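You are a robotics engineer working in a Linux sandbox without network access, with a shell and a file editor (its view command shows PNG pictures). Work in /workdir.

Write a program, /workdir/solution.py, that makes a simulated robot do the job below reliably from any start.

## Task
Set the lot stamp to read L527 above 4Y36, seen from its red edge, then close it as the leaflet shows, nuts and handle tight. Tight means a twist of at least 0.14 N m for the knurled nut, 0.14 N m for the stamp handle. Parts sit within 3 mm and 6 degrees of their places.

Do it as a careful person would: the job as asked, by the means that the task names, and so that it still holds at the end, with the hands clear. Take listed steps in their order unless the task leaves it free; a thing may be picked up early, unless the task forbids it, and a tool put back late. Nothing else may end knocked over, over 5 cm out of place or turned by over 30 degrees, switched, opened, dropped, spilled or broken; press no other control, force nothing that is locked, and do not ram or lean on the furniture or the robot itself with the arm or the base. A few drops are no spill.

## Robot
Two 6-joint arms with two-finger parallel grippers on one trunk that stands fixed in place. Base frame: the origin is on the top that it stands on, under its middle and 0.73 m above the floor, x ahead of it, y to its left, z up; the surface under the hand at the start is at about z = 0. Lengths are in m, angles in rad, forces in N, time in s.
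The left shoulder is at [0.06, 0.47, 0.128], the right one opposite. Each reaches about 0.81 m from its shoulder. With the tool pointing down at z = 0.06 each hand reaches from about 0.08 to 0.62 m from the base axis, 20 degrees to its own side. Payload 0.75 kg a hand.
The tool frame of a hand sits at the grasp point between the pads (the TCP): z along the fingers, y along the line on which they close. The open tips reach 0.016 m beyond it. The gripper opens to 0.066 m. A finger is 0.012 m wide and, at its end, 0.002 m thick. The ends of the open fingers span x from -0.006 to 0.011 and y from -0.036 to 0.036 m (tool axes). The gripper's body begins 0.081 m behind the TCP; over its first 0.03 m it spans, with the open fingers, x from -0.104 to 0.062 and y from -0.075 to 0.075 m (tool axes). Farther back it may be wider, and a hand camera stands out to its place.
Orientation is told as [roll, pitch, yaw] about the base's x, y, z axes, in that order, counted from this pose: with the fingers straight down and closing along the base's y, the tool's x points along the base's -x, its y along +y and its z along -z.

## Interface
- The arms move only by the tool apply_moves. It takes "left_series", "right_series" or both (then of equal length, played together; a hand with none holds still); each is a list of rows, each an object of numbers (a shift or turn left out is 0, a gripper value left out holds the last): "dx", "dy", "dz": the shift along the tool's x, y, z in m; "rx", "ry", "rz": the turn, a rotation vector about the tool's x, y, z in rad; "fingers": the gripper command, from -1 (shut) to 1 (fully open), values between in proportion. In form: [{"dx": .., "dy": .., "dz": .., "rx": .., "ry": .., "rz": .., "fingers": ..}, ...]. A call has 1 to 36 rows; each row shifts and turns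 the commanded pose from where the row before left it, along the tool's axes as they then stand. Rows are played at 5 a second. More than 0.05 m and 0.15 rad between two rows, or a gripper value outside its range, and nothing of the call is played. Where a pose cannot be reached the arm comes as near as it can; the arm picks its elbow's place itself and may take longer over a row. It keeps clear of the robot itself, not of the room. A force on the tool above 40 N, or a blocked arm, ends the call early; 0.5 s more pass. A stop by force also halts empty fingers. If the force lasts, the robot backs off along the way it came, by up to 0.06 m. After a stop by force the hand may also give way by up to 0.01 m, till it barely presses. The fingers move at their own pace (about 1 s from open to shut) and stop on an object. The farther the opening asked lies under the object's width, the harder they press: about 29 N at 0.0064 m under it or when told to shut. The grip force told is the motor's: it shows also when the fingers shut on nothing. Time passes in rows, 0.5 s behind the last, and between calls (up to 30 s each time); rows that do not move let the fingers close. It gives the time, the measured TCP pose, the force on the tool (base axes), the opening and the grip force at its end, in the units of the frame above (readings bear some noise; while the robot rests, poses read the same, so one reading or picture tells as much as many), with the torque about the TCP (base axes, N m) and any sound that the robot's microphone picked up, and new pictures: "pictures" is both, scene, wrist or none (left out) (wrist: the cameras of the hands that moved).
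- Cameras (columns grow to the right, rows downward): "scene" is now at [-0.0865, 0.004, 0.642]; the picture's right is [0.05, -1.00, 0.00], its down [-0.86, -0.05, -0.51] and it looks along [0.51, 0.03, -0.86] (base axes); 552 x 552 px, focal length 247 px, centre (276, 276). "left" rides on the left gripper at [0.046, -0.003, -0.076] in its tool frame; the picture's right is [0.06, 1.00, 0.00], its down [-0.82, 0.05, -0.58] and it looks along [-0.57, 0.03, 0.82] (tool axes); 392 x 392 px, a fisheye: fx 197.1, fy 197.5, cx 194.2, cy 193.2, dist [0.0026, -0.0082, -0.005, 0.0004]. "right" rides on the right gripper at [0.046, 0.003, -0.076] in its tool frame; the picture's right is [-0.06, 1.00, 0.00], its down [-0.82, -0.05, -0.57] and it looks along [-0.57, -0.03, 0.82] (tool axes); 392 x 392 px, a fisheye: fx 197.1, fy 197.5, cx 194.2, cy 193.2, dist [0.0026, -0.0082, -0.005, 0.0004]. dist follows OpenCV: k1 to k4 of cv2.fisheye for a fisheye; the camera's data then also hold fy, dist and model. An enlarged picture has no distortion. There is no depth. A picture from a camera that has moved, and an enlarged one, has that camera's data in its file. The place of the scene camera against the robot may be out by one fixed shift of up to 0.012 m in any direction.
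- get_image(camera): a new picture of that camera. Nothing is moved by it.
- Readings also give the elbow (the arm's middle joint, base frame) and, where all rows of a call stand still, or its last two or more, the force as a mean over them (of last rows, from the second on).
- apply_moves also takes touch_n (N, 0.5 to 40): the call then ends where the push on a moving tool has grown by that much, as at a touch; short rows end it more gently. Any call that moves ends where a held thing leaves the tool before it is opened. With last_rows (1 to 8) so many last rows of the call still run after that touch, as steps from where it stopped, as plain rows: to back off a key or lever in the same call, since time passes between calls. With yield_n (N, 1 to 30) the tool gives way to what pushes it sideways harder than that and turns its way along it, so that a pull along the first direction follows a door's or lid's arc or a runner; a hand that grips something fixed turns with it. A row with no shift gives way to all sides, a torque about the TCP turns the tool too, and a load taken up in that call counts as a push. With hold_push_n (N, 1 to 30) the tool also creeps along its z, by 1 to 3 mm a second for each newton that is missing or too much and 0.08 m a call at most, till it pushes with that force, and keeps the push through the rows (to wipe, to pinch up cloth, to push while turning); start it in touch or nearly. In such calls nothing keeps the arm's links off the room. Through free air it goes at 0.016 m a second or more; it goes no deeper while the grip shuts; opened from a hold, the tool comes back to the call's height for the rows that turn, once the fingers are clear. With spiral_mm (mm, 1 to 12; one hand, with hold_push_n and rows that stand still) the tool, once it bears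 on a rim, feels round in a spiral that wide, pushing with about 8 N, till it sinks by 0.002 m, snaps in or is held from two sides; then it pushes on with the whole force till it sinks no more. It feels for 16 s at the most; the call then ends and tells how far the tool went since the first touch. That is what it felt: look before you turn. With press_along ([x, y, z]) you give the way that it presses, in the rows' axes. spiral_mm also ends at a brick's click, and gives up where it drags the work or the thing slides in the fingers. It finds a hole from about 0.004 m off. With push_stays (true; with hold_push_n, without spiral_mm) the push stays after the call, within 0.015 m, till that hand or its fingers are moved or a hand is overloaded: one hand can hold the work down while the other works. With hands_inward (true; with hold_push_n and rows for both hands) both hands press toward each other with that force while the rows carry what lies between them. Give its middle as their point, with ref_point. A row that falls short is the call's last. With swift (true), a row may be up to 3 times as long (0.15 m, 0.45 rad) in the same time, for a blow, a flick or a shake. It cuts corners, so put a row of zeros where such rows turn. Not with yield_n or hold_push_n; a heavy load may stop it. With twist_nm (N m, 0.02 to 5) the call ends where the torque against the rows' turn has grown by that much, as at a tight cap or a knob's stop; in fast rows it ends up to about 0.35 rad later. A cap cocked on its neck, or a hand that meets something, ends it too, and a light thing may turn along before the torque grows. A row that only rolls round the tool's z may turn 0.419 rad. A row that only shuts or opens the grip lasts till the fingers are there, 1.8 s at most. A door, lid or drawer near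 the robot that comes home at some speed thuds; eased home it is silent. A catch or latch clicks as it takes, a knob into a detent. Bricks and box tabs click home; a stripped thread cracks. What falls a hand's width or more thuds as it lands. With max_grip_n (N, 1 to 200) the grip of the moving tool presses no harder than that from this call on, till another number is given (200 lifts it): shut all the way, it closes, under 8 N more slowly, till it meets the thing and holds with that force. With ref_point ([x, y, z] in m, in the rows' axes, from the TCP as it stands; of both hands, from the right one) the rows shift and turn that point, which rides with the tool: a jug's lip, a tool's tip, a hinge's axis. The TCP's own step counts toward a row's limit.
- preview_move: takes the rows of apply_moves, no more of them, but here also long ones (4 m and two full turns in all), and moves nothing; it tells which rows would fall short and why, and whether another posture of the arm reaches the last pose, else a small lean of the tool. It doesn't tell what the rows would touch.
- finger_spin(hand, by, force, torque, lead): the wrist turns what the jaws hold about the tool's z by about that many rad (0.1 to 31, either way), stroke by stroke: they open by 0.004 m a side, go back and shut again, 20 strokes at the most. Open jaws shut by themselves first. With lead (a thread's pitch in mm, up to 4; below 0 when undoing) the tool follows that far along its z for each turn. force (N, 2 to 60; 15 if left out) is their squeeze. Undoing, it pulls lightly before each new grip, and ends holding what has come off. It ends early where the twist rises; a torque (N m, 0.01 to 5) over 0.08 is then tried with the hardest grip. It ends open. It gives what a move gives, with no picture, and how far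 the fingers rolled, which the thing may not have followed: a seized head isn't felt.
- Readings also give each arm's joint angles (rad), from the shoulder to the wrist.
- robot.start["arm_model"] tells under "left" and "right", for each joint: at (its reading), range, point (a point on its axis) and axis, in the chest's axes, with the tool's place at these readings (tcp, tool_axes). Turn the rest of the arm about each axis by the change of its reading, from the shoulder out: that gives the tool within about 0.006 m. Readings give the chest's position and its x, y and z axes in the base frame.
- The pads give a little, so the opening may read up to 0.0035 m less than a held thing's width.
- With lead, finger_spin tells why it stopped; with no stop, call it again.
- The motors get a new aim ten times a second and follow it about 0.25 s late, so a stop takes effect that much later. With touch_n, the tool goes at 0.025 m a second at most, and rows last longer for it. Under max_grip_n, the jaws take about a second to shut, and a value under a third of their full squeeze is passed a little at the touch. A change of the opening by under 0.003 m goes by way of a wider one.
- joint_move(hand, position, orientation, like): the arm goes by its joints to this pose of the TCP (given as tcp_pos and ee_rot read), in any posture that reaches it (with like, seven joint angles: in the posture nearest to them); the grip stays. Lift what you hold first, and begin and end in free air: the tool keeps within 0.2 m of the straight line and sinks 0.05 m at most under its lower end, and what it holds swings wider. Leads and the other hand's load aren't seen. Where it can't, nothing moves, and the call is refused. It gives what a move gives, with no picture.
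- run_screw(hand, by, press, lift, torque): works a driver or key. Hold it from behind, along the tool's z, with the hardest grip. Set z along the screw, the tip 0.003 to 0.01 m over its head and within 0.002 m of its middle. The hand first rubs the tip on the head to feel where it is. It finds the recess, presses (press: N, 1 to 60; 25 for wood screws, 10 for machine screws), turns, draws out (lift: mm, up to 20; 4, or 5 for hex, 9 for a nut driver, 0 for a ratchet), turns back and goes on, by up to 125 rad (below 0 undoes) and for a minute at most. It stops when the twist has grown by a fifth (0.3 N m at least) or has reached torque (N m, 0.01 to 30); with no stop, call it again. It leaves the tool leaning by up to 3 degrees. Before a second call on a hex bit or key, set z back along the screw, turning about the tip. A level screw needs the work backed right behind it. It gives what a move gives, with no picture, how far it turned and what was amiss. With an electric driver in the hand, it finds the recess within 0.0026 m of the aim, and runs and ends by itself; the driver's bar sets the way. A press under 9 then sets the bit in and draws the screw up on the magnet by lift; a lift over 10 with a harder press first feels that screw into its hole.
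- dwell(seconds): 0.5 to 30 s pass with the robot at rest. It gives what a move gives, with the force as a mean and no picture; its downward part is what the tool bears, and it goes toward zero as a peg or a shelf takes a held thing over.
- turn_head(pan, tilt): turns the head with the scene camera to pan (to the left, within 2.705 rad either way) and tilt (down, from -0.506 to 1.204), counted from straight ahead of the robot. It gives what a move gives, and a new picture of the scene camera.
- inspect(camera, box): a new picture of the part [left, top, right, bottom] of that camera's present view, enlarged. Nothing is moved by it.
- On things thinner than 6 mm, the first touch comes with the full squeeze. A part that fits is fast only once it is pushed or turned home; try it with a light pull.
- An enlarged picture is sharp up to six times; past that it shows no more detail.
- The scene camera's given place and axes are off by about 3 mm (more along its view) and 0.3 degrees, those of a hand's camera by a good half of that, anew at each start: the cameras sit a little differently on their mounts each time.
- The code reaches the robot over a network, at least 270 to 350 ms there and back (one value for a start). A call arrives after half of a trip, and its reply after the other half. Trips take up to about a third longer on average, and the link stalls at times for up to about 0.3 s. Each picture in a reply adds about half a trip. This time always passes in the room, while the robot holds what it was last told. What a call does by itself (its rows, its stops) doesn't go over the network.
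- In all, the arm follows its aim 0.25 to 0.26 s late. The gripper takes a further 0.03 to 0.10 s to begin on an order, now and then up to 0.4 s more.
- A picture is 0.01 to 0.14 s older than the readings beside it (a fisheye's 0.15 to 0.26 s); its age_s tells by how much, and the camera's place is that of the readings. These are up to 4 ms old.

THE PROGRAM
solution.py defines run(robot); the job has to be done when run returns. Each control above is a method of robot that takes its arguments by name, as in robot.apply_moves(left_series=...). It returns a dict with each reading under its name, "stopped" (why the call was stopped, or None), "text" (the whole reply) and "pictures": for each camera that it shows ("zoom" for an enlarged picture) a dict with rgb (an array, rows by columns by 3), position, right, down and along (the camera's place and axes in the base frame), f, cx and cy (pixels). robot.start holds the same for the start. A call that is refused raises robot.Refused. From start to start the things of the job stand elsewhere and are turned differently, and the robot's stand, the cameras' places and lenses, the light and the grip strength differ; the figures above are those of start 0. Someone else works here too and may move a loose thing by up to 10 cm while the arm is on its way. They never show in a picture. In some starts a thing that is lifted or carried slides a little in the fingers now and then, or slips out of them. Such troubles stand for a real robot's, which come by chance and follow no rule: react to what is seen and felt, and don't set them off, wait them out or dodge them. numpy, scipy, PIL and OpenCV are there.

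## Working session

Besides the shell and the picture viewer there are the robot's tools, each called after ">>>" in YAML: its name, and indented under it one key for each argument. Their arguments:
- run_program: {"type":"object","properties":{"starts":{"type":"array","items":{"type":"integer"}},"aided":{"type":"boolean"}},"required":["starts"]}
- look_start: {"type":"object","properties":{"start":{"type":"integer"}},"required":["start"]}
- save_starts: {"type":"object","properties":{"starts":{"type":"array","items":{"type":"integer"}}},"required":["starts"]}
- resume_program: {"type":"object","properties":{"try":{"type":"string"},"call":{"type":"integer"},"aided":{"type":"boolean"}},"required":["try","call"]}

Start 0 reads:
time: 0.0
left_tcp_pos: [0.3321, 0.1243, 0.2356]
left_ee_rot: [0.009, 0.009, 0.0]
left_force: [-0.2, -0.1, 0.1]
left_wrist_torque: [-0.03, -0.02, 0.05]
left_gripper_width: 0.0659
left_grasp_force: 0.2
left_joint angles: [0.904, 0.298, 0.0, 1.145, 0.002, 1.71, 0.902]
left_elbow: [0.1501, 0.356, 0.3969]
right_tcp_pos: [0.3105, -0.1714, 0.2484]
right_ee_rot: [-0.011, 0.005, 0.002]
right_force: [-0.6, 0.8, 0.7]
right_wrist_torque: [0.0, 0.02, 0.0]
right_gripper_width: 0.0659
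right_grasp_force: 0.1
right_joint angles: [0.874, 0.113, 0.0, 1.36, -0.002, 1.679, 0.873]
right_elbow: [0.1201, -0.3979, 0.4192]
chest position: [0.0001, 0.0, 0.128]
chest axes: [[1.0, 0.0004, 0.0], [-0.0004, 1.0, 0.0], [0.0, 0.0, 1.0]]
head pan, tilt: [0.054, 1.035]
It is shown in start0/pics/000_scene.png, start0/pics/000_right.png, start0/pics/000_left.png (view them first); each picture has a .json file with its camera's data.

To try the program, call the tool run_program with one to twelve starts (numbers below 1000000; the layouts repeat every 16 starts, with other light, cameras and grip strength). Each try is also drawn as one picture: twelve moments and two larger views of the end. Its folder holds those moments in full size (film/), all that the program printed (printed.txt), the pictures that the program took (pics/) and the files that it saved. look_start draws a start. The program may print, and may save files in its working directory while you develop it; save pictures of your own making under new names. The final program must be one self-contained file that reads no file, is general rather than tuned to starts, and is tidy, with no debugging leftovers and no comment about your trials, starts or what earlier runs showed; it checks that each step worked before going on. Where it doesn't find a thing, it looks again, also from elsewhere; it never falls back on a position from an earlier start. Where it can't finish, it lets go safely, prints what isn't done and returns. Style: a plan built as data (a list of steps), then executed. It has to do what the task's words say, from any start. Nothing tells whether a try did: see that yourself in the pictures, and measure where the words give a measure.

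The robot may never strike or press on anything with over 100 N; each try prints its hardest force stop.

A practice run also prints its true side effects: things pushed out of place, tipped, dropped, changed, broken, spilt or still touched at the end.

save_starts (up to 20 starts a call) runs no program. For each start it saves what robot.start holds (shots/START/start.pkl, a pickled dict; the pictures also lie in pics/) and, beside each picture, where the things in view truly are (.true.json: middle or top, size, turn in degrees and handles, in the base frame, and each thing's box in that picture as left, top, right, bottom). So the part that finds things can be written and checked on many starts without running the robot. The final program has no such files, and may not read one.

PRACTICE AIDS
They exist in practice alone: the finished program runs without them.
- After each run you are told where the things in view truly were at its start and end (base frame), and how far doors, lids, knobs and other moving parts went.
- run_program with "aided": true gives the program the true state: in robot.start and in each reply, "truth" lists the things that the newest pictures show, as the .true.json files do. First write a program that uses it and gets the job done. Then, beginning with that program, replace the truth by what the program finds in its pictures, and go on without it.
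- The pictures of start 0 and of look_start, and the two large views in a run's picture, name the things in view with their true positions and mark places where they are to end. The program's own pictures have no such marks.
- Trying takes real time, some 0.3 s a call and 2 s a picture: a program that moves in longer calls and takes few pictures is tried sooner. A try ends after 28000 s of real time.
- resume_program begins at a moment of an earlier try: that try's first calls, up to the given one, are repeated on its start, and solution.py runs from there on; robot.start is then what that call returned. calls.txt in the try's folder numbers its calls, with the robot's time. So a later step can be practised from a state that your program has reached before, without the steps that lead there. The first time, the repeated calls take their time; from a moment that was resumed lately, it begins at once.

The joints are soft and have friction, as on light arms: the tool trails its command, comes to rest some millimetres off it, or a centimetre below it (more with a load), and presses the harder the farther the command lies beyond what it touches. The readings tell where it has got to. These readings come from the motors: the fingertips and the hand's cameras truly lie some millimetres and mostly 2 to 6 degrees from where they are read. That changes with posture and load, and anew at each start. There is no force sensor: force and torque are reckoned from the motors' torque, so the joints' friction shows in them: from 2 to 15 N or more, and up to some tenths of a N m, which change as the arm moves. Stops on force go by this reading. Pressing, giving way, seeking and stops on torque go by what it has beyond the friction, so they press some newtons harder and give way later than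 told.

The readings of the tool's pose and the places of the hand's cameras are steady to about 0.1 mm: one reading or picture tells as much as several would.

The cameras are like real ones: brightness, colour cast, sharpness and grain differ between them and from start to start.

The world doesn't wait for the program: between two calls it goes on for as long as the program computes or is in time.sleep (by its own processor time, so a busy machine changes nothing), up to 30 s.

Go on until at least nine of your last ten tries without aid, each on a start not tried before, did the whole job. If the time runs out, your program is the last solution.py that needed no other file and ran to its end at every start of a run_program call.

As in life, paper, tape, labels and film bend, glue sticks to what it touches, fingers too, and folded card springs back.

```bash
cd /workdir; ls -laR . | head -50; cat start0/pics/*.json; nproc; free -g
```

```text
.:
total 16
drwxr-xr-x  4 agent agent 4096 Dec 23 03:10 .
drwxr-xr-x 22 root  root  4096 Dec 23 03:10 ..
drwxr-xr-x  2 agent agent 4096 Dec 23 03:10 pics
drwxr-xr-x  3 agent agent 4096 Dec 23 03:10 start0

./pics:
total 8
drwxr-xr-x 2 agent agent 4096 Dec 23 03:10 .
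drwxr-xr-x 4 agent agent 4096 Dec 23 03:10 ..

./start0:
total 12
drwxr-xr-x 3 agent agent 4096 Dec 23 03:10 .
drwxr-xr-x 4 agent agent 4096 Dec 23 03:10 ..
drwxr-xr-x 2 agent agent 4096 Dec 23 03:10 pics

./start0/pics:
total 864
drwxr-xr-x 2 agent agent   4096 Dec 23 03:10 .
drwxr-xr-x 3 agent agent   4096 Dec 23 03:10 ..
-rw-r--r-- 1 agent agent    271 Jan  1  1970 000_left.json
-rw-r--r-- 1 agent agent 208291 Jan  1  1970 000_left.png
-rw-r--r-- 1 agent agent    276 Jan  1  1970 000_right.json
-rw-r--r-- 1 agent agent 204461 Jan  1  1970 000_right.png
-rw-r--r-- 1 agent agent    195 Jan  1  1970 000_scene.json
-rw-r--r-- 1 agent agent 450498 Jan  1  1970 000_scene.png
{"position": [0.2853, 0.1202, 0.3129], "right": [-0.06, 0.9982, 0.0092], "down": [0.8212, 0.0442, 0.569], "along": [0.5675, 0.0416, -0.8223], "f": 197.1, "cx": 194.2, "cy": 193.2, "fy": 197.5, "dist": [0.0026, -0.0082, -0.005, 0.0004], "model": "fisheye", "age_s": 0.187}{"position": [0.2647, -0.1677, 0.3246], "right": [0.0587, 0.9982, -0.0107], "down": [0.8194, -0.042, 0.5717], "along": [0.5702, -0.0423, -0.8204], "f": 197.1, "cx": 194.2, "cy": 193.2, "fy": 197.5, "dist": [0.0026, -0.0082, -0.005, 0.0004], "model": "fisheye", "age_s": 0.179}{"position": [-0.0865, 0.004, 0.642], "right": [0.0547, -0.9985, 0.0], "down": [-0.8589, -0.0471, -0.51], "along": [0.5092, 0.0279, -0.8602], "f": 247.4, "cx": 276.0, "cy": 276.0, "age_s": 0.023}2
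               total        used        free      shared  buff/cache   available
Mem:               3           0           3           0           0           3
Swap:              0           0           0
```

View /workdir/start0/pics/000_scene.png

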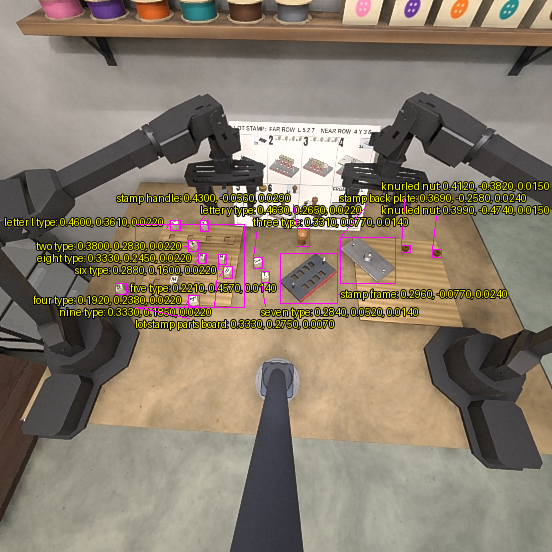

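View /workdir/start0/pics/000_right.png

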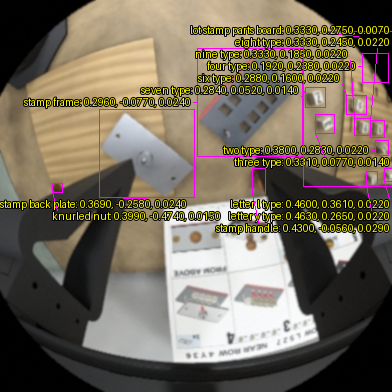

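View /workdir/start0/pics/000_left.png

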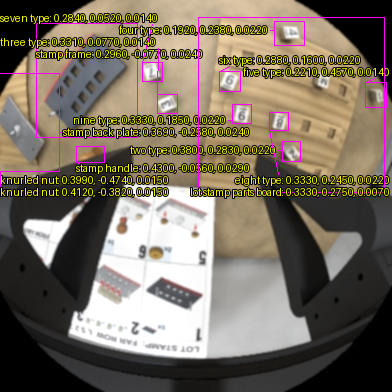

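>>> save_starts:
  starts: [0,1,2,3,4,5,6,7,8,9,10,11,12,13,14,15]

```text
shots/0: start.pkl, pics/000_scene.true.json, pics/000_right.true.json, pics/000_left.true.json
shots/1: start.pkl, pics/000_scene.true.json, pics/000_right.true.json, pics/000_left.true.json
shots/2: start.pkl, pics/000_scene.true.json, pics/000_right.true.json, pics/000_left.true.json
shots/3: start.pkl, pics/000_scene.true.json, pics/000_right.true.json, pics/000_left.true.json
shots/4: start.pkl, pics/000_scene.true.json, pics/000_right.true.json, pics/000_left.true.json
shots/5: start.pkl, pics/000_scene.true.json, pics/000_right.true.json, pics/000_left.true.json
shots/6: start.pkl, pics/000_scene.true.json, pics/000_right.true.json, pics/000_left.true.json
shots/7: start.pkl, pics/000_scene.true.json, pics/000_right.true.json, pics/000_left.true.json
shots/8: start.pkl, pics/000_scene.true.json, pics/000_right.true.json, pics/000_left.true.json
shots/9: start.pkl, pics/000_scene.true.json, pics/000_right.true.json, pics/000_left.true.json
shots/10: start.pkl, pics/000_scene.true.json, pics/000_right.true.json, pics/000_left.true.json
shots/11: start.pkl, pics/000_scene.true.json, pics/000_right.true.json, pics/000_left.true.json
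shots/12: start.pkl, pics/000_scene.true.json, pics/000_right.true.json, pics/000_left.true.json
shots/13: start.pkl, pics/000_scene.true.json, pics/000_right.true.json, pics/000_left.true.json
shots/14: start.pkl, pics/000_scene.true.json, pics/000_right.true.json, pics/000_left.true.json
shots/15: start.pkl, pics/000_scene.true.json, pics/000_right.true.json, pics/000_left.true.json
```

>>> look_start:
  start: 1

```text
time: 0.0
left_tcp_pos: [0.3744, 0.187, 0.2161]
left_ee_rot: [0.007, 0.009, -0.002]
left_force: [-0.1, -0.3, 0.5]
left_wrist_torque: [0.03, 0.05, -0.01]
left_gripper_width: 0.066
left_grasp_force: 0.1
left_joint angles: [0.733, 0.227, 0.0, 1.314, 0.0, 1.613, 0.731]
left_elbow: [0.1531, 0.386, 0.4071]
right_tcp_pos: [0.327, -0.1365, 0.2149]
right_ee_rot: [-0.013, 0.009, 0.0]
right_force: [0.0, 0.9, -0.3]
right_wrist_torque: [0.01, 0.05, -0.03]
right_gripper_width: 0.066
right_grasp_force: 0.0
right_joint angles: [0.895, 0.244, 0.0, 1.293, 0.0, 1.62, 0.894]
right_elbow: [0.1411, -0.3682, 0.4047]
chest position: [-0.0, -0.0, 0.1282]
chest axes: [[1.0, 0.0, 0.0], [0.0, 1.0, 0.0], [0.0, 0.0, 1.0]]
head pan, tilt: [-0.052, 0.955]
pictures: runs/002_start1/pics/000_scene.png, runs/002_start1/pics/000_right.png, runs/002_start1/pics/000_left.png
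```

```bash
cd /workdir; cat shots/0/pics/000_scene.true.json | python3 -m json.tool | head -150; python3 -c "
import pickle
d=pickle.load(open('shots/0/start.pkl','rb'))
for k,v in d.items():
    if k!='pictures': print(k, v)
print({k:{a:(b if a!='rgb' else b.shape) for a,b in v.items()} for k,v in d['pictures'].items()})
"; python3 -V; pip list 2>/dev/null
```

```text
{
    "time_s": 0.0,
    "things": [
        {
            "name": "stamp frame",
            "centre": [
                0.296,
                -0.077,
                0.024
            ],
            "size": [
                0.152,
                0.089,
                0.047
            ],
            "yaw": -46.0,
            "tilt": 0,
            "foot_top_z": [
                0.0,
                0.047
            ],
            "box": [
                280,
                253,
                337,
                303
            ]
        },
        {
            "name": "two type",
            "centre": [
                0.38,
                0.283,
                0.022
            ],
            "size": [
                0.018,
                0.022,
                0.028
            ],
            "yaw": -36.0,
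            "tilt": 0,
            "foot_top_z": [
                0.008,
                0.036
            ],
            "box": [
                188,
                240,
                198,
                251
            ]
        },
        {
            "name": "three type",
            "centre": [
                0.331,
                0.077,
                0.014
            ],
            "size": [
                0.018,
                0.022,
                0.028
            ],
            "yaw": -153.0,
            "tilt": 0,
            "foot_top_z": [
                0.0,
                0.028
            ],
            "box": [
                253,
                257,
                262,
                268
            ]
        },
        {
            "name": "four type",
            "centre": [
                0.192,
                0.238,
                0.022
            ],
            "size": [
                0.018,
                0.022,
                0.028
            ],
            "yaw": 20.0,
            "tilt": 0,
            "foot_top_z": [
                0.008,
                0.036
            ],
            "box": [
                188,
                295,
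                199,
                306
            ]
        },
        {
            "name": "five type",
            "centre": [
                0.221,
                0.457,
                0.014
            ],
            "size": [
                0.018,
                0.022,
                0.028
            ],
            "yaw": -58.0,
            "tilt": 0,
            "foot_top_z": [
                0.0,
                0.028
            ],
            "box": [
                115,
                283,
                126,
                294
            ]
        },
        {
            "name": "six type",
            "centre": [
                0.288,
                0.16,
                0.022
            ],
            "size": [
                0.018,
                0.022,
                0.028
            ],
            "yaw": 75.0,
            "tilt": 0,
            "foot_top_z": [
                0.008,
                0.036
            ],
            "box": [
                223,
                266,
                232,
stopped None
text time: 0.0
left_tcp_pos: [0.3321, 0.1243, 0.2356]
left_ee_rot: [0.009, 0.009, 0.0]
left_force: [-0.2, -0.1, 0.1]
left_wrist_torque: [-0.03, -0.02, 0.05]
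left_gripper_width: 0.0659
left_grasp_force: 0.2
left_joint angles: [0.904, 0.298, 0.0, 1.145, 0.002, 1.71, 0.902]
left_elbow: [0.1501, 0.356, 0.3969]
right_tcp_pos: [0.3105, -0.1714, 0.2484]
right_ee_rot: [-0.011, 0.005, 0.002]
right_force: [-0.6, 0.8, 0.7]
right_wrist_torque: [0.0, 0.02, 0.0]
right_gripper_width: 0.0659
right_grasp_force: 0.1
right_joint angles: [0.874, 0.113, 0.0, 1.36, -0.002, 1.679, 0.873]
right_elbow: [0.1201, -0.3979, 0.4192]
chest position: [0.0001, 0.0, 0.128]
chest axes: [[1.0, 0.0004, 0.0], [-0.0004, 1.0, 0.0], [0.0, 0.0, 1.0]]
head pan, tilt: [0.054, 1.035]
time 0.0
left_tcp_pos [0.3321, 0.1243, 0.2356]
left_ee_rot [0.009, 0.009, 0.0]
left_force [-0.2, -0.1, 0.1]
left_wrist_torque [-0.03, -0.02, 0.05]
left_gripper_width 0.0659
left_grasp_force 0.2
left_joint angles [0.904, 0.298, 0.0, 1.145, 0.002, 1.71, 0.902]
left_elbow [0.1501, 0.356, 0.3969]
right_tcp_pos [0.3105, -0.1714, 0.2484]
right_ee_rot [-0.011, 0.005, 0.002]
right_force [-0.6, 0.8, 0.7]
right_wrist_torque [0.0, 0.02, 0.0]
right_gripper_width 0.0659
right_grasp_force 0.1
right_joint angles [0.874, 0.113, 0.0, 1.36, -0.002, 1.679, 0.873]
right_elbow [0.1201, -0.3979, 0.4192]
chest position [0.0001, 0.0, 0.128]
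chest axes [[1.0, 0.0004, 0.0], [-0.0004, 1.0, 0.0], [0.0, 0.0, 1.0]]
head pan, tilt [0.054, 1.035]
arm_model {'left': {'at': [0.90356, 0.29845, 0.0, 1.14494, 0.00209, 1.71095, 0.90303], 'range': [[-3.05433, 3.05433], [-1.81514, 1.22173], [0.0, 0.0], [0.03491, 3.10669], [-3.05433, 3.05433], [-1.8326, 2.19911], [-3.05433, 3.05433]], 'point': [[0.06, 0.47, -0.048], [0.06, 0.47, 0.0], [0.06, 0.47, 0.0], [0.1498, 0.356, 0.2693], [0.2726, 0.2002, 0.2947], [0.3339, 0.1223, 0.3074], [0.3329, 0.1232, 0.2026]], 'axis': [[0.0, 0.0, -1.0], [0.7855, 0.6188, 0.0], [0.0, 0.0, 0.0], [0.7855, 0.6188, 0.0], [-0.6138, 0.7792, -0.127], [0.7857, 0.6186, -0.0021], [0.0095, -0.0088, 0.9999]], 'slides': [False, False, False, False, False, False, False], 'tcp': [0.3321, 0.124, 0.1077], 'tool_axes': [[-1.0, 0.0, 0.0087], [0.0001, 1.0, 0.0088], [-0.0087, 0.0088, -0.9999]]}, 'right': {'at': [0.87371, 0.11414, 0.0, 1.36014, -0.00192, 1.67936, 0.87214], 'range': [[-3.05433, 3.05433], [-1.81514, 1.22173], [0.0, 0.0], [0.03491, 3.10669], [-3.05433, 3.05433], [-1.8326, 2.19911], [-3.05433, 3.05433]], 'point': [[0.06, -0.47, -0.048], [0.06, -0.47, 0.0], [0.06, -0.47, 0.0], [0.1199, -0.3984, 0.2913], [0.2477, -0.2458, 0.3106], [0.3116, -0.1695, 0.3202], [0.3109, -0.1706, 0.2155]], 'axis': [[0.0, 0.0, 1.0], [-0.7668, 0.6419, 0.0], [0.0, 0.0, 0.0], [-0.7668, 0.6419, 0.0], [0.6389, 0.7632, 0.0964], [-0.7667, 0.6421, -0.0018], [-0.0064, -0.0104, -0.9999]], 'slides': [False, False, False, False, False, False, False], 'tcp': [0.3104, -0.1716, 0.1205], 'tool_axes': [[-1.0, -0.0006, 0.0056], [-0.0006, 0.9999, -0.0104], [-0.0056, -0.0104, -0.9999]]}}
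{'scene': {'position': array([-0.0865,  0.004 ,  0.642 ]), 'right': array([ 0.0547, -0.9985,  0.    ]), 'down': array([-0.8589, -0.0471, -0.51  ]), 'along': array([ 0.5092,  0.0279, -0.8602]), 'f': 247.4, 'cx': 276.0, 'cy': 276.0, 'age_s': 0.023, 'rgb': (552, 552, 3)}, 'right': {'position': array([ 0.2647, -0.1677,  0.3246]), 'right': array([ 0.0587,  0.9982, -0.0107]), 'down': array([ 0.8194, -0.042 ,  0.5717]), 'along': array([ 0.5702, -0.0423, -0.8204]), 'f': 197.1, 'cx': 194.2, 'cy': 193.2, 'fy': 197.5, 'dist': array([ 0.0026, -0.0082, -0.005 ,  0.0004]), 'model': 'fisheye', 'age_s': 0.179, 'rgb': (392, 392, 3)}, 'left': {'position': array([0.2853, 0.1202, 0.3129]), 'right': array([-0.06  ,  0.9982,  0.0092]), 'down': array([0.8212, 0.0442, 0.569 ]), 'along': array([ 0.5675,  0.0416, -0.8223]), 'f': 197.1, 'cx': 194.2, 'cy': 193.2, 'fy': 197.5, 'dist': array([ 0.0026, -0.0082, -0.005 ,  0.0004]), 'model': 'fisheye', 'age_s': 0.187, 'rgb': (392, 392, 3)}}
Python 3.13.15
```

View /workdir/runs/002_start1/pics/000_scene.png

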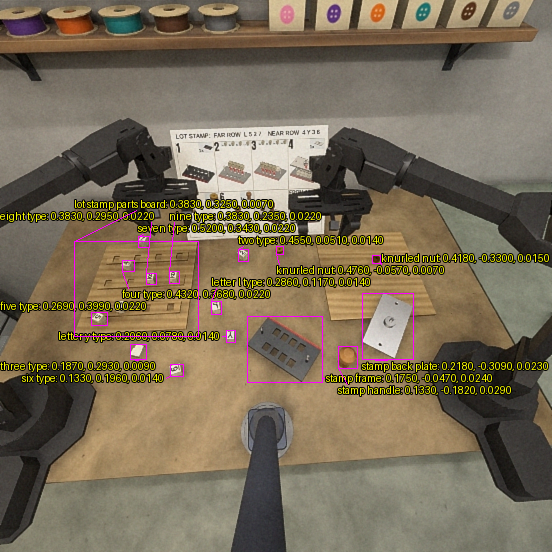

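```bash
cd /workdir; cat > tab.py <<'E'
import json,sys
for s in range(16):
    d={}
    for c in ['scene','left','right']:
        j=json.load(open(f'shots/{s}/pics/000_{c}.true.json'))
        for t in j['things']: d.setdefault(t['name'],t)
    print('start',s, [k for k in j if k not in('things','time_s')])
    for n,t in d.items():
        print('  %-22s'%n,t.get('centre'),t['size'],t['yaw'],t['tilt'],t['foot_top_z'],{k:v for k,v in t.items() if k not in ('name','centre','size','yaw','tilt','foot_top_z','box')})
E
python3 - <<'E'
import json
for s in range(16):
    j=json.load(open(f'/workdir/shots/{s}/pics/000_scene.true.json'))
    print('start',s)
    for t in j['things']:
        print('  %-12s'%t['name'].replace(' type','').replace('stamp ','')[:12],t.get('centre'),t['size'] if ('type' not in t['name'] and s<3) or t['tilt'] else '',t['yaw'],t['tilt'],t['foot_top_z'],{k:v for k,v in t.items() if k not in ('name','centre','size','yaw','tilt','foot_top_z','box')} or '')
E
```

```text
start 0
  frame        [0.296, -0.077, 0.024] [0.152, 0.089, 0.047] -46.0 0 [0.0, 0.047] 
  two          [0.38, 0.283, 0.022]  -36.0 0 [0.008, 0.036] 
  three        [0.331, 0.077, 0.014]  -153.0 0 [0.0, 0.028] 
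  four         [0.192, 0.238, 0.022]  20.0 0 [0.008, 0.036] 
  five         [0.221, 0.457, 0.014]  -58.0 0 [0.0, 0.028] 
  six          [0.288, 0.16, 0.022]  75.0 0 [0.008, 0.036] 
  seven        [0.284, 0.052, 0.014]  -70.0 0 [0.0, 0.028] 
  letter l     [0.46, 0.361, 0.022]  -149.0 0 [0.008, 0.036] 
  letter y     [0.463, 0.265, 0.022]  -67.0 0 [0.008, 0.036] 
  back plate   [0.369, -0.258, 0.024] [0.152, 0.08, 0.032] -139.0 0 [0.008, 0.04] 
  knurled nut  [0.399, -0.474, 0.015] [0.022, 0.022, 0.013] -42.0 0 [0.008, 0.021] 
  knurled nut  [0.412, -0.382, 0.015] [0.022, 0.022, 0.013] 157.0 0 [0.008, 0.021] 
  handle       [0.43, -0.056, 0.029] [0.038, 0.038, 0.058] 72.0 0 [0.0, 0.058] 
  nine         [0.333, 0.185, 0.022]  -90.0 0 [0.008, 0.036] 
  eight        [0.333, 0.245, 0.022]  -90.0 0 [0.008, 0.036] 
  lot parts bo [0.333, 0.275, 0.007] [0.27, 0.29, 0.014] -90.0 0 [0.0, 0.014] 
start 1
  frame        [0.175, -0.047, 0.024] [0.152, 0.089, 0.047] 52.0 0 [0.0, 0.047] 
  two          [0.455, 0.051, 0.014]  -44.0 0 [0.0, 0.028] 
  three        [0.187, 0.293, 0.009] [0.018, 0.022, 0.028] 165.0 90 [0.0, 0.018] 
  four         [0.432, 0.368, 0.022]  -9.0 0 [0.008, 0.036] 
  five         [0.269, 0.399, 0.022]  156.0 0 [0.008, 0.036] 
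  six          [0.133, 0.196, 0.014]  14.0 0 [0.0, 0.028] 
  seven        [0.52, 0.343, 0.022]  -103.0 0 [0.008, 0.036] 
  letter l     [0.286, 0.117, 0.014]  103.0 0 [0.0, 0.028] 
  letter y     [0.206, 0.078, 0.014]  90.0 0 [0.0, 0.028] 
  back plate   [0.218, -0.309, 0.023] [0.152, 0.08, 0.032] -33.0 4 [0.0, 0.045] 
  knurled nut  [0.418, -0.33, 0.015] [0.022, 0.022, 0.013] -75.0 0 [0.008, 0.021] 
  knurled nut  [0.476, -0.057, 0.007] [0.022, 0.022, 0.013] -57.0 0 [0.0, 0.013] 
  handle       [0.133, -0.182, 0.029] [0.038, 0.038, 0.058] 89.0 0 [0.0, 0.058] 
  nine         [0.383, 0.235, 0.022]  -90.0 0 [0.008, 0.036] 
  eight        [0.383, 0.295, 0.022]  -90.0 0 [0.008, 0.036] 
  lot parts bo [0.383, 0.325, 0.007] [0.27, 0.29, 0.014] -90.0 0 [0.0, 0.014] 
start 2
  frame        [0.369, -0.019, 0.024] [0.152, 0.089, 0.047] -92.0 0 [0.0, 0.047] 
  two          [0.365, 0.518, 0.014]  99.0 0 [0.0, 0.028] 
  three        [0.178, 0.244, 0.014]  2.0 0 [0.0, 0.028] 
  four         [0.449, 0.048, 0.014]  -114.0 0 [0.0, 0.028] 
  five         [0.569, 0.325, 0.014]  89.0 0 [0.0, 0.028] 
  six          [0.197, 0.182, 0.014]  -82.0 0 [0.0, 0.028] 
  seven        [0.099, 0.299, 0.014]  -49.0 0 [0.0, 0.028] 
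  letter l     [0.419, 0.099, 0.014]  19.0 0 [0.0, 0.028] 
  letter y     [0.675, 0.315, 0.014]  -151.0 0 [0.0, 0.028] 
  back plate   [0.287, -0.266, 0.024] [0.152, 0.08, 0.032] -79.0 0 [0.008, 0.04] 
  knurled nut  [0.248, -0.131, 0.007] [0.022, 0.022, 0.013] 116.0 0 [0.0, 0.013] 
  knurled nut  [0.429, -0.25, 0.015] [0.022, 0.022, 0.013] 69.0 0 [0.008, 0.021] 
  handle       [0.266, -0.507, 0.029] [0.038, 0.038, 0.058] -129.0 0 [0.0, 0.058] 
  lot parts bo [0.383, -0.305, 0.004] [0.27, 0.29, 0.008] -90.0 0 [0.0, 0.008] 
  nine         [0.383, 0.235, 0.022]  -90.0 0 [0.008, 0.036] 
  eight        [0.383, 0.295, 0.022]  -90.0 0 [0.008, 0.036] 
start 3
  frame        [0.427, 0.097, 0.024]  -61.0 0 [0.0, 0.047] 
  two          [0.327, 0.214, 0.014]  140.0 0 [0.0, 0.028] 
  three        [0.497, 0.364, 0.022]  125.0 0 [0.008, 0.036] 
  four         [0.346, 0.42, 0.022]  -110.0 0 [0.008, 0.036] 
  five         [0.313, 0.577, 0.014]  -23.0 0 [0.0, 0.028] 
  six          [0.275, 0.543, 0.011] [0.018, 0.022, 0.028] -173.0 90 [0.0, 0.022] 
  seven        [0.508, 0.552, 0.014]  -156.0 0 [0.0, 0.028] 
  letter l     [0.441, 0.376, 0.022]  -87.0 0 [0.008, 0.036] 
  letter y     [0.27, 0.064, 0.014]  170.0 0 [0.0, 0.028] 
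  back plate   [0.447, -0.208, 0.024]  84.0 0 [0.008, 0.04] 
  knurled nut  [0.223, 0.008, 0.007]  169.0 0 [0.0, 0.013] 
  knurled nut  [0.124, -0.257, 0.007]  47.0 0 [0.0, 0.013] 
  handle       [0.468, -0.396, 0.029]  65.0 0 [0.0, 0.058] 
  nine         [0.383, 0.285, 0.022]  -90.0 0 [0.008, 0.036] 
  eight        [0.383, 0.345, 0.022]  -90.0 0 [0.008, 0.036] 
  letter m     [0.298, 0.405, 0.022]  -90.0 0 [0.008, 0.036] 
start 4
  frame        [0.184, 0.011, 0.024]  -29.0 0 [0.0, 0.047] 
  two          [0.463, 0.14, 0.014]  -60.0 0 [0.0, 0.028] 
  three        [0.127, 0.247, 0.014]  114.0 0 [0.0, 0.028] 
  four         [0.393, 0.458, 0.022]  29.0 0 [0.008, 0.036] 
  five         [0.512, 0.38, 0.022]  -151.0 0 [0.008, 0.036] 
  six          [0.19, 0.204, 0.014]  -73.0 0 [0.0, 0.028] 
  seven        [0.41, 0.149, 0.014]  129.0 0 [0.0, 0.028] 
  letter l     [0.33, 0.157, 0.014]  75.0 0 [0.0, 0.028] 
  letter y     [0.437, 0.49, 0.014]  81.0 0 [0.0, 0.028] 
  back plate   [0.244, -0.217, 0.024]  98.0 0 [0.008, 0.04] 
  knurled nut  [0.466, -0.287, 0.015]  -110.0 0 [0.008, 0.021] 
  knurled nut  [0.411, 0.083, 0.007]  -35.0 0 [0.0, 0.013] 
  handle       [0.407, -0.446, 0.037]  12.0 0 [0.008, 0.066] 
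  nine         [0.383, 0.235, 0.022]  -90.0 0 [0.008, 0.036] 
  eight        [0.383, 0.295, 0.022]  -90.0 0 [0.008, 0.036] 
  lot parts bo [0.383, 0.325, 0.007]  -90.0 0 [0.0, 0.014] 
start 5
  frame        [0.159, -0.067, 0.024]  -28.0 0 [0.0, 0.047] 
  two          [0.382, 0.361, 0.022]  -64.0 0 [0.008, 0.036] 
  three        [0.411, 0.491, 0.014]  97.0 0 [0.0, 0.028] 
  four         [0.359, 0.408, 0.022]  176.0 0 [0.008, 0.036] 
  five         [0.107, 0.141, 0.014]  77.0 0 [0.0, 0.028] 
  six          [0.307, 0.492, 0.014]  -32.0 0 [0.0, 0.028] 
  seven        [0.217, 0.254, 0.022]  15.0 0 [0.008, 0.036] 
  letter l     [0.453, 0.441, 0.014]  42.0 0 [0.0, 0.028] 
  letter y     [0.406, 0.076, 0.014]  141.0 0 [0.0, 0.028] 
  back plate   [0.227, -0.272, 0.024]  -94.0 0 [0.008, 0.04] 
  knurled nut  [0.397, -0.074, 0.007]  -170.0 0 [0.0, 0.013] 
  knurled nut  [0.435, -0.031, 0.007]  -115.0 0 [0.0, 0.013] 
  handle       [0.383, -0.402, 0.037]  102.0 0 [0.008, 0.066] 
  nine         [0.333, 0.185, 0.022]  -90.0 0 [0.008, 0.036] 
  eight        [0.333, 0.245, 0.022]  -90.0 0 [0.008, 0.036] 
  lot parts bo [0.333, 0.275, 0.007]  -90.0 0 [0.0, 0.014] 
start 6
  frame        [0.36, -0.074, 0.024]  -91.0 0 [0.0, 0.047] 
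  two          [0.204, 0.452, 0.022]  52.0 0 [0.008, 0.036] 
  three        [0.452, 0.061, 0.014]  -116.0 0 [0.0, 0.028] 
  four         [0.526, 0.474, 0.014]  76.0 0 [0.0, 0.028] 
  five         [0.321, 0.072, 0.014]  -50.0 0 [0.0, 0.028] 
  six          [0.089, 0.251, 0.014]  30.0 0 [0.0, 0.028] 
  seven        [0.397, 0.062, 0.014]  -157.0 0 [0.0, 0.028] 
  letter l     [0.449, 0.378, 0.022]  -79.0 0 [0.008, 0.036] 
  letter y     [0.551, 0.399, 0.014]  173.0 0 [0.0, 0.028] 
  back plate   [0.336, -0.417, 0.024]  116.0 0 [0.008, 0.04] 
  knurled nut  [0.179, -0.243, 0.015]  66.0 0 [0.008, 0.021] 
  knurled nut  [0.452, -0.264, 0.015]  119.0 0 [0.008, 0.021] 
  handle       [0.113, -0.136, 0.029]  42.0 0 [0.0, 0.058] 
  nine         [0.333, 0.235, 0.022]  -90.0 0 [0.008, 0.036] 
  lot parts bo [0.309, -0.316, 0.004]  -94.0 0 [0.0, 0.008] 
  lot leaflet  [0.583, 0.01, 0.133]  -90.0 0 [0.0, 0.265] 
start 7
  frame        [0.196, -0.01, 0.024]  -10.0 0 [0.0, 0.047] 
  two          [0.54, 0.341, 0.014]  -112.0 0 [0.0, 0.028] 
  three        [0.303, 0.246, 0.022]  179.0 0 [0.008, 0.036] 
  four         [0.452, 0.303, 0.022]  178.0 0 [0.008, 0.036] 
  five         [0.083, 0.262, 0.014]  -117.0 0 [0.0, 0.028] 
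  six          [0.239, 0.209, 0.014]  176.0 0 [0.0, 0.028] 
  seven        [0.491, 0.305, 0.014]  122.0 0 [0.0, 0.028] 
  letter l     [0.247, 0.53, 0.014]  -28.0 0 [0.0, 0.028] 
  letter y     [0.288, 0.589, 0.014]  87.0 0 [0.0, 0.028] 
  back plate   [0.388, -0.093, 0.021] [0.152, 0.08, 0.032] -179.0 7 [0.0, 0.042] 
  knurled nut  [0.39, 0.103, 0.007]  -128.0 0 [0.0, 0.013] 
  knurled nut  [0.131, -0.185, 0.007]  -178.0 0 [0.0, 0.013] 
  handle       [0.351, -0.286, 0.037]  -72.0 0 [0.008, 0.066] 
  nine         [0.333, 0.285, 0.022]  -90.0 0 [0.008, 0.036] 
  eight        [0.333, 0.345, 0.022]  -90.0 0 [0.008, 0.036] 
  lot parts bo [0.333, 0.375, 0.007]  -90.0 0 [0.0, 0.014] 
start 8
  frame        [0.172, -0.028, 0.024]  -63.0 0 [0.0, 0.047] 
  two          [0.333, -0.022, 0.014]  99.0 0 [0.0, 0.028] 
  three        [0.42, 0.333, 0.022]  -5.0 0 [0.008, 0.036] 
  four         [0.103, 0.265, 0.014]  112.0 0 [0.0, 0.028] 
  five         [0.246, 0.533, 0.014]  -47.0 0 [0.0, 0.028] 
  six          [0.299, 0.153, 0.014]  -106.0 0 [0.0, 0.028] 
  seven        [0.331, 0.233, 0.022]  -23.0 0 [0.008, 0.036] 
  letter l     [0.398, 0.089, 0.014]  -63.0 0 [0.0, 0.028] 
  letter y     [0.224, 0.417, 0.022]  171.0 0 [0.008, 0.036] 
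  back plate   [0.438, -0.286, 0.023] [0.152, 0.08, 0.032] -24.0 5 [0.0, 0.046] 
  knurled nut  [0.281, -0.316, 0.015]  177.0 0 [0.008, 0.021] 
  knurled nut  [0.354, -0.189, 0.015]  -139.0 0 [0.008, 0.021] 
  handle       [0.298, -0.432, 0.037]  -8.0 0 [0.008, 0.066] 
  lot parts bo [0.283, -0.305, 0.004]  -90.0 0 [0.0, 0.008] 
  nine         [0.283, 0.235, 0.022]  -90.0 0 [0.008, 0.036] 
  lot leaflet  [0.533, 0.01, 0.133]  -90.0 0 [0.0, 0.265] 
start 9
  frame        [0.217, 0.12, 0.024]  -128.0 0 [0.0, 0.047] 
  two          [0.466, 0.373, 0.022]  36.0 0 [0.008, 0.036] 
  three        [0.384, 0.561, 0.014]  -109.0 0 [0.0, 0.028] 
  four         [0.372, 0.324, 0.022]  -43.0 0 [0.008, 0.036] 
  five         [0.397, 0.082, 0.014]  -40.0 0 [0.0, 0.028] 
  six          [0.366, 0.164, 0.014]  -2.0 0 [0.0, 0.028] 
  seven        [0.358, 0.203, 0.011] [0.018, 0.022, 0.028] -180.0 90 [0.0, 0.022] 
  letter l     [0.22, 0.274, 0.022]  136.0 0 [0.008, 0.036] 
  letter y     [0.54, 0.416, 0.014]  -98.0 0 [0.0, 0.028] 
  back plate   [0.249, -0.368, 0.024]  -141.0 0 [0.008, 0.04] 
  knurled nut  [0.213, -0.233, 0.015]  80.0 0 [0.008, 0.021] 
  knurled nut  [0.355, -0.063, 0.007]  92.0 0 [0.0, 0.013] 
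  handle       [0.254, -0.094, 0.029]  -111.0 0 [0.0, 0.058] 
  nine         [0.333, 0.285, 0.022]  -90.0 0 [0.008, 0.036] 
  eight        [0.333, 0.345, 0.022]  -90.0 0 [0.008, 0.036] 
  lot parts bo [0.333, 0.375, 0.007]  -90.0 0 [0.0, 0.014] 
start 10
  frame        [0.195, 0.037, 0.024]  -27.0 0 [0.0, 0.047] 
  two          [0.341, 0.136, 0.014]  -155.0 0 [0.0, 0.028] 
  three        [0.515, 0.352, 0.022]  -111.0 0 [0.008, 0.036] 
  four         [0.465, 0.117, 0.014]  125.0 0 [0.0, 0.028] 
  five         [0.512, 0.198, 0.022]  100.0 0 [0.008, 0.036] 
  six          [0.144, 0.273, 0.014]  73.0 0 [0.0, 0.028] 
  seven        [0.319, 0.505, 0.009] [0.018, 0.022, 0.028] 60.0 90 [0.0, 0.018] 
  letter l     [0.207, 0.174, 0.014]  -12.0 0 [0.0, 0.028] 
  letter y     [0.34, -0.05, 0.014]  96.0 0 [0.0, 0.028] 
  back plate   [0.395, -0.393, 0.024]  -17.0 0 [0.008, 0.04] 
  knurled nut  [0.347, -0.197, 0.015]  177.0 0 [0.008, 0.021] 
  knurled nut  [0.438, 0.008, 0.007]  10.0 0 [0.0, 0.013] 
  handle       [0.288, -0.129, 0.029]  -177.0 0 [0.0, 0.058] 
  nine         [0.383, 0.235, 0.022]  -90.0 0 [0.008, 0.036] 
  eight        [0.383, 0.295, 0.022]  -90.0 0 [0.008, 0.036] 
  lot parts bo [0.383, 0.325, 0.007]  -90.0 0 [0.0, 0.014] 
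start 11
  frame        [0.187, 0.147, 0.024]  161.0 0 [0.0, 0.047] 
  two          [0.309, 0.595, 0.014]  -156.0 0 [0.0, 0.028] 
  three        [0.346, 0.548, 0.009] [0.018, 0.022, 0.028] -86.0 90 [0.0, 0.018] 
  four         [0.203, 0.285, 0.014]  -4.0 0 [0.0, 0.028] 
  five         [0.509, 0.195, 0.014]  175.0 0 [0.0, 0.028] 
  six          [0.502, 0.491, 0.022]  -118.0 0 [0.008, 0.036] 
  seven        [0.428, 0.32, 0.022]  90.0 0 [0.008, 0.036] 
  letter l     [0.193, 0.441, 0.014]  -90.0 0 [0.0, 0.028] 
  letter y     [0.429, 0.205, 0.011] [0.018, 0.022, 0.028] -39.0 90 [0.0, 0.022] 
  back plate   [0.408, 0.051, 0.016]  130.0 0 [0.0, 0.032] 
  knurled nut  [0.243, -0.246, 0.015]  5.0 0 [0.008, 0.021] 
  knurled nut  [0.424, -0.095, 0.007]  -168.0 0 [0.0, 0.013] 
  handle       [0.485, -0.212, 0.037]  -168.0 0 [0.008, 0.066] 
  letter m     [0.298, 0.405, 0.022]  -90.0 0 [0.008, 0.036] 
  eight        [0.383, 0.345, 0.022]  -90.0 0 [0.008, 0.036] 
  lot parts bo [0.383, 0.375, 0.007]  -90.0 0 [0.0, 0.014] 
start 12
  frame        [0.231, 0.021, 0.024]  -154.0 0 [0.0, 0.047] 
  two          [0.371, 0.264, 0.022]  -35.0 0 [0.008, 0.036] 
  three        [0.333, 0.124, 0.014]  -10.0 0 [0.0, 0.028] 
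  four         [0.426, -0.02, 0.014]  85.0 0 [0.0, 0.028] 
  five         [0.143, 0.166, 0.014]  40.0 0 [0.0, 0.028] 
  six          [0.569, 0.303, 0.014]  -137.0 0 [0.0, 0.028] 
  seven        [0.366, 0.346, 0.022]  44.0 0 [0.008, 0.036] 
  letter l     [0.405, 0.054, 0.014]  -84.0 0 [0.0, 0.028] 
  letter y     [0.457, 0.319, 0.022]  149.0 0 [0.008, 0.036] 
  back plate   [0.259, -0.208, 0.022] [0.152, 0.08, 0.032] -98.0 4 [0.0, 0.044] 
  knurled nut  [0.181, -0.326, 0.015]  97.0 0 [0.008, 0.021] 
  knurled nut  [0.523, -0.324, 0.007]  149.0 0 [0.0, 0.013] 
  handle       [0.404, -0.309, 0.037]  108.0 0 [0.008, 0.066] 
  nine         [0.324, 0.229, 0.022]  -92.0 0 [0.008, 0.036] 
  eight        [0.326, 0.289, 0.022]  -92.0 0 [0.008, 0.036] 
  lot parts bo [0.327, 0.319, 0.007]  -92.0 0 [0.0, 0.014] 
start 13
  frame        [0.157, 0.027, 0.024]  99.0 0 [0.0, 0.047] 
  two          [0.407, 0.505, 0.011] [0.018, 0.022, 0.028] 31.0 90 [0.0, 0.022] 
  three        [0.387, 0.537, 0.014]  -59.0 0 [0.0, 0.028] 
  four         [0.339, 0.326, 0.022]  83.0 0 [0.008, 0.036] 
  five         [0.421, 0.063, 0.014]  160.0 0 [0.0, 0.028] 
  six          [0.337, 0.122, 0.014]  -47.0 0 [0.0, 0.028] 
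  seven        [0.527, 0.267, 0.022]  112.0 0 [0.008, 0.036] 
  letter l     [0.247, 0.331, 0.022]  -159.0 0 [0.008, 0.036] 
  letter y     [0.331, 0.501, 0.009] [0.018, 0.022, 0.028] -75.0 90 [0.0, 0.018] 
  back plate   [0.293, -0.178, 0.024]  -17.0 0 [0.008, 0.04] 
  knurled nut  [0.477, 0.048, 0.007]  -178.0 0 [0.0, 0.013] 
  knurled nut  [0.346, -0.373, 0.015]  -157.0 0 [0.008, 0.021] 
  handle       [0.294, -0.348, 0.037]  -61.0 0 [0.008, 0.066] 
  nine         [0.383, 0.235, 0.022]  -90.0 0 [0.008, 0.036] 
  eight        [0.383, 0.295, 0.022]  -90.0 0 [0.008, 0.036] 
  lot parts bo [0.383, 0.325, 0.007]  -90.0 0 [0.0, 0.014] 
start 14
  frame        [0.241, 0.028, 0.024]  180.0 0 [0.0, 0.047] 
  two          [0.503, 0.523, 0.014]  -143.0 0 [0.0, 0.028] 
  three        [0.481, 0.197, 0.022]  165.0 0 [0.008, 0.036] 
  four         [0.26, 0.247, 0.022]  89.0 0 [0.008, 0.036] 
  five         [0.338, 0.106, 0.014]  144.0 0 [0.0, 0.028] 
  six          [0.378, 0.498, 0.014]  135.0 0 [0.0, 0.028] 
  seven        [0.434, 0.332, 0.022]  -12.0 0 [0.008, 0.036] 
  letter l     [0.26, 0.354, 0.022]  57.0 0 [0.008, 0.036] 
  letter y     [0.238, 0.143, 0.014]  6.0 0 [0.0, 0.028] 
  back plate   [0.209, -0.142, 0.022] [0.152, 0.08, 0.032] 93.0 7 [0.0, 0.044] 
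  knurled nut  [0.455, -0.274, 0.015]  37.0 0 [0.008, 0.021] 
  knurled nut  [0.418, -0.056, 0.007]  17.0 0 [0.0, 0.013] 
  handle       [0.393, -0.224, 0.037]  164.0 0 [0.008, 0.066] 
  nine         [0.383, 0.235, 0.022]  -90.0 0 [0.008, 0.036] 
  eight        [0.383, 0.295, 0.022]  -90.0 0 [0.008, 0.036] 
  letter m     [0.298, 0.355, 0.022]  -90.0 0 [0.008, 0.036] 
start 15
  frame        [0.168, -0.112, 0.024]  -173.0 0 [0.0, 0.047] 
  two          [0.029, 0.201, 0.014]  101.0 0 [0.0, 0.028] 
  three        [0.067, 0.13, 0.014]  81.0 0 [0.0, 0.028] 
  four         [0.402, -0.063, 0.014]  -100.0 0 [0.0, 0.028] 
  five         [0.34, -0.059, 0.014]  -36.0 0 [0.0, 0.028] 
  six          [0.28, 0.073, 0.014]  54.0 0 [0.0, 0.028] 
  seven        [0.231, 0.175, 0.022]  149.0 0 [0.008, 0.036] 
  letter l     [0.423, 0.266, 0.022]  -116.0 0 [0.008, 0.036] 
  letter y     [0.223, 0.111, 0.014]  -11.0 0 [0.0, 0.028] 
  back plate   [0.201, -0.473, 0.024]  84.0 0 [0.008, 0.04] 
  knurled nut  [0.365, 0.071, 0.007]  97.0 0 [0.0, 0.013] 
  knurled nut  [0.321, -0.007, 0.007]  110.0 0 [0.0, 0.013] 
  handle       [0.189, -0.261, 0.037]  -133.0 0 [0.008, 0.066] 
  lot parts bo [0.271, -0.388, 0.004]  -93.0 0 [0.0, 0.008] 
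  lot parts bo [0.283, 0.275, 0.007]  -90.0 0 [0.0, 0.014] 
  eight        [0.283, 0.245, 0.022]  -90.0 0 [0.008, 0.036] 
```

```bash
cd /workdir; cat > solution.py <<'E'
import numpy as np, pickle
from PIL import Image
def run(robot):
    print([a for a in dir(robot) if not a.startswith('_')])
    print(robot.start.get('truth'))
    L=[dict(dx=0.01,dy=0.03,dz=-0.005)]*10
    R=[dict(dx=0.01,dy=-0.03,dz=-0.005)]*10
    r=robot.apply_moves(left_series=L,right_series=R,pictures='both')
    print(r['text'])
    r=robot.turn_head(pan=0.0,tilt=0.75)
    print(r['text'])
    p=r['pictures']['scene']
    def proj(P):
        d=np.array(P)-p['position']
        z=d@p['along']
        return p['cx']+p['f']*(d@p['right'])/z, p['cy']+p['f']*(d@p['down'])/z
    def zoom(P,h):
        u,v=proj(P)
        r=robot.inspect(camera='scene',box=[int(u-h),int(v-h),int(u+h),int(v+h)])
        print(r['text'])
        print({k:(v if k!='rgb' else v.shape) for k,v in r['pictures']['zoom'].items()})
    zoom([0.583,0.01,0.133],85)
    zoom([0.583,0.12,0.133],46)
    zoom([0.583,-0.1,0.133],46)
    zoom([0.296,-0.077,0.02],46)
    zoom([0.37,-0.3,0.02],46)
    zoom([0.33,0.2,0.02],46)
    zoom([0.33,0.06,0.02],23)
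E
```

```text
(no output)
```

>>> run_program:
  starts: [0]
  aided: true

```text
start 0: the program ran to its end; ended at 8 s after 9 calls; force stops 0; side effects: none; picture: runs/003_start0/film.png
truly, at the start (base frame, m): stamp frame middle [0.296, -0.077, 0.024], turned -46.0 degrees; two type middle [0.38, 0.283, 0.022], turned -36.0 degrees; three type middle [0.331, 0.077, 0.014], turned -153.0 degrees; four type middle [0.192, 0.238, 0.022], turned 20.0 degrees; five type middle [0.221, 0.457, 0.014], turned -58.0 degrees; six type middle [0.288, 0.16, 0.022], turned 75.0 degrees; seven type middle [0.284, 0.052, 0.014], turned -70.0 degrees; letter l type middle [0.46, 0.361, 0.022], turned -149.0 degrees; letter y type middle [0.463, 0.265, 0.022], turned -67.0 degrees; stamp back plate middle [0.369, -0.258, 0.024], turned -139.0 degrees; knurled nut middle [0.399, -0.474, 0.015], turned -42.0 degrees; knurled nut middle [0.412, -0.382, 0.015], turned 157.0 degrees; stamp handle middle [0.43, -0.056, 0.029], turned 72.0 degrees; nine type middle [0.333, 0.185, 0.022], turned -90.0 degrees; eight type middle [0.333, 0.245, 0.022], turned -90.0 degrees; lot stamp parts board middle [0.333, 0.275, 0.007], turned -90.0 degrees
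truly, at the end (base frame, m): stamp frame middle [0.296, -0.077, 0.024], turned -46.0 degrees; two type middle [0.38, 0.283, 0.022], turned -36.0 degrees; three type middle [0.331, 0.077, 0.014], turned -153.0 degrees; four type middle [0.192, 0.238, 0.022], turned 20.0 degrees; five type middle [0.221, 0.457, 0.014], turned -58.0 degrees; six type middle [0.288, 0.16, 0.022], turned 75.0 degrees; seven type middle [0.284, 0.052, 0.014], turned -70.0 degrees; letter l type middle [0.46, 0.361, 0.022], turned -149.0 degrees; letter y type middle [0.463, 0.265, 0.022], turned -67.0 degrees; stamp back plate middle [0.369, -0.258, 0.024], turned -139.0 degrees; knurled nut middle [0.399, -0.474, 0.015], turned -42.0 degrees; knurled nut middle [0.412, -0.382, 0.015], turned 157.0 degrees; stamp handle middle [0.43, -0.056, 0.029], turned 72.0 degrees; letter m type middle [0.248, 0.305, 0.022], turned -90.0 degrees; lot stamp parts board middle [0.311, -0.353, 0.004], turned -91.0 degrees; eight type middle [0.333, 0.245, 0.022], turned -90.0 degrees
ight_gripper_width: 0.0659
right_grasp_force: 0.1
right_joint angles: [-0.017, -0.632, 0.0, 1.874, 0.003, 1.908, -0.017]
right_elbow: [-0.0691, -0.468, 0.405]
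chest position: [0.0001, 0.0, 0.128]
chest axes: [[1.0, 0.0, 0.0], [0.0, 1.0, 0.0], [0.0, 0.0, 1.0]]
head pan, tilt: [-0.002, 0.75]
3.25 times; it has an f, cx and cy of its own
{'position': array([-6.830e-02, -2.000e-04,  6.658e-01]), 'right': array([-0.0016, -1.    ,  0.    ]), 'down': array([-0.6815,  0.0011, -0.7318]), 'along': array([ 0.7318, -0.0012, -0.6815]), 'f': 803.5, 'cx': 289.0, 'cy': 328.0, 'age_s': 0.054, 'rgb': (552, 552, 3)}
6.00 times; it has an f, cx and cy of its own
{'position': array([-6.830e-02, -2.000e-04,  6.658e-01]), 'right': array([-0.0016, -1.    ,  0.    ]), 'down': array([-0.6815,  0.0011, -0.7318]), 'along': array([ 0.7318, -0.0012, -0.6815]), 'f': 1484.7, 'cx': 492.0, 'cy': 372.0, 'age_s': 0.053, 'rgb': (552, 552, 3)}
6.00 times; it has an f, cx and cy of its own
{'position': array([-6.830e-02, -2.000e-04,  6.658e-01]), 'right': array([-0.0016, -1.    ,  0.    ]), 'down': array([-0.6815,  0.0011, -0.7318]), 'along': array([ 0.7318, -0.0012, -0.6815]), 'f': 1484.7, 'cx': 102.0, 'cy': 372.0, 'age_s': 0.029, 'rgb': (552, 552, 3)}
6.00 times; it has an f, cx and cy of its own
{'position': array([-6.830e-02, -2.000e-04,  6.658e-01]), 'right': array([-0.0016, -1.    ,  0.    ]), 'down': array([-0.6815,  0.0011, -0.7318]), 'along': array([ 0.7318, -0.0012, -0.6815]), 'f': 1484.7, 'cx': 120.0, 'cy': -192.0, 'age_s': 0.037, 'rgb': (552, 552, 3)}
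6.00 times; it has an f, cx and cy of its own
{'position': array([-6.830e-02, -2.000e-04,  6.658e-01]), 'right': array([-0.0016, -1.    ,  0.    ]), 'down': array([-0.6815,  0.0011, -0.7318]), 'along': array([ 0.7318, -0.0012, -0.6815]), 'f': 1484.7, 'cx': -306.0, 'cy': -60.0, 'age_s': 0.036, 'rgb': (552, 552, 3)}
6.00 times; it has an f, cx and cy of its own
{'position': array([-6.830e-02, -2.000e-04,  6.658e-01]), 'right': array([-0.0016, -1.    ,  0.    ]), 'down': array([-0.6815,  0.0011, -0.7318]), 'along': array([ 0.7318, -0.0012, -0.6815]), 'f': 1484.7, 'cx': 684.0, 'cy': -132.0, 'age_s': 0.035, 'rgb': (552, 552, 3)}
12.00 times; it has an f, cx and cy of its own
{'position': array([-6.830e-02, -2.000e-04,  6.658e-01]), 'right': array([-0.0016, -1.    ,  0.    ]), 'down': array([-0.6815,  0.0011, -0.7318]), 'along': array([ 0.7318, -0.0012, -0.6815]), 'f': 2969.4, 'cx': 528.0, 'cy': -540.0, 'age_s': 0.034, 'rgb': (552, 552, 3)}
```

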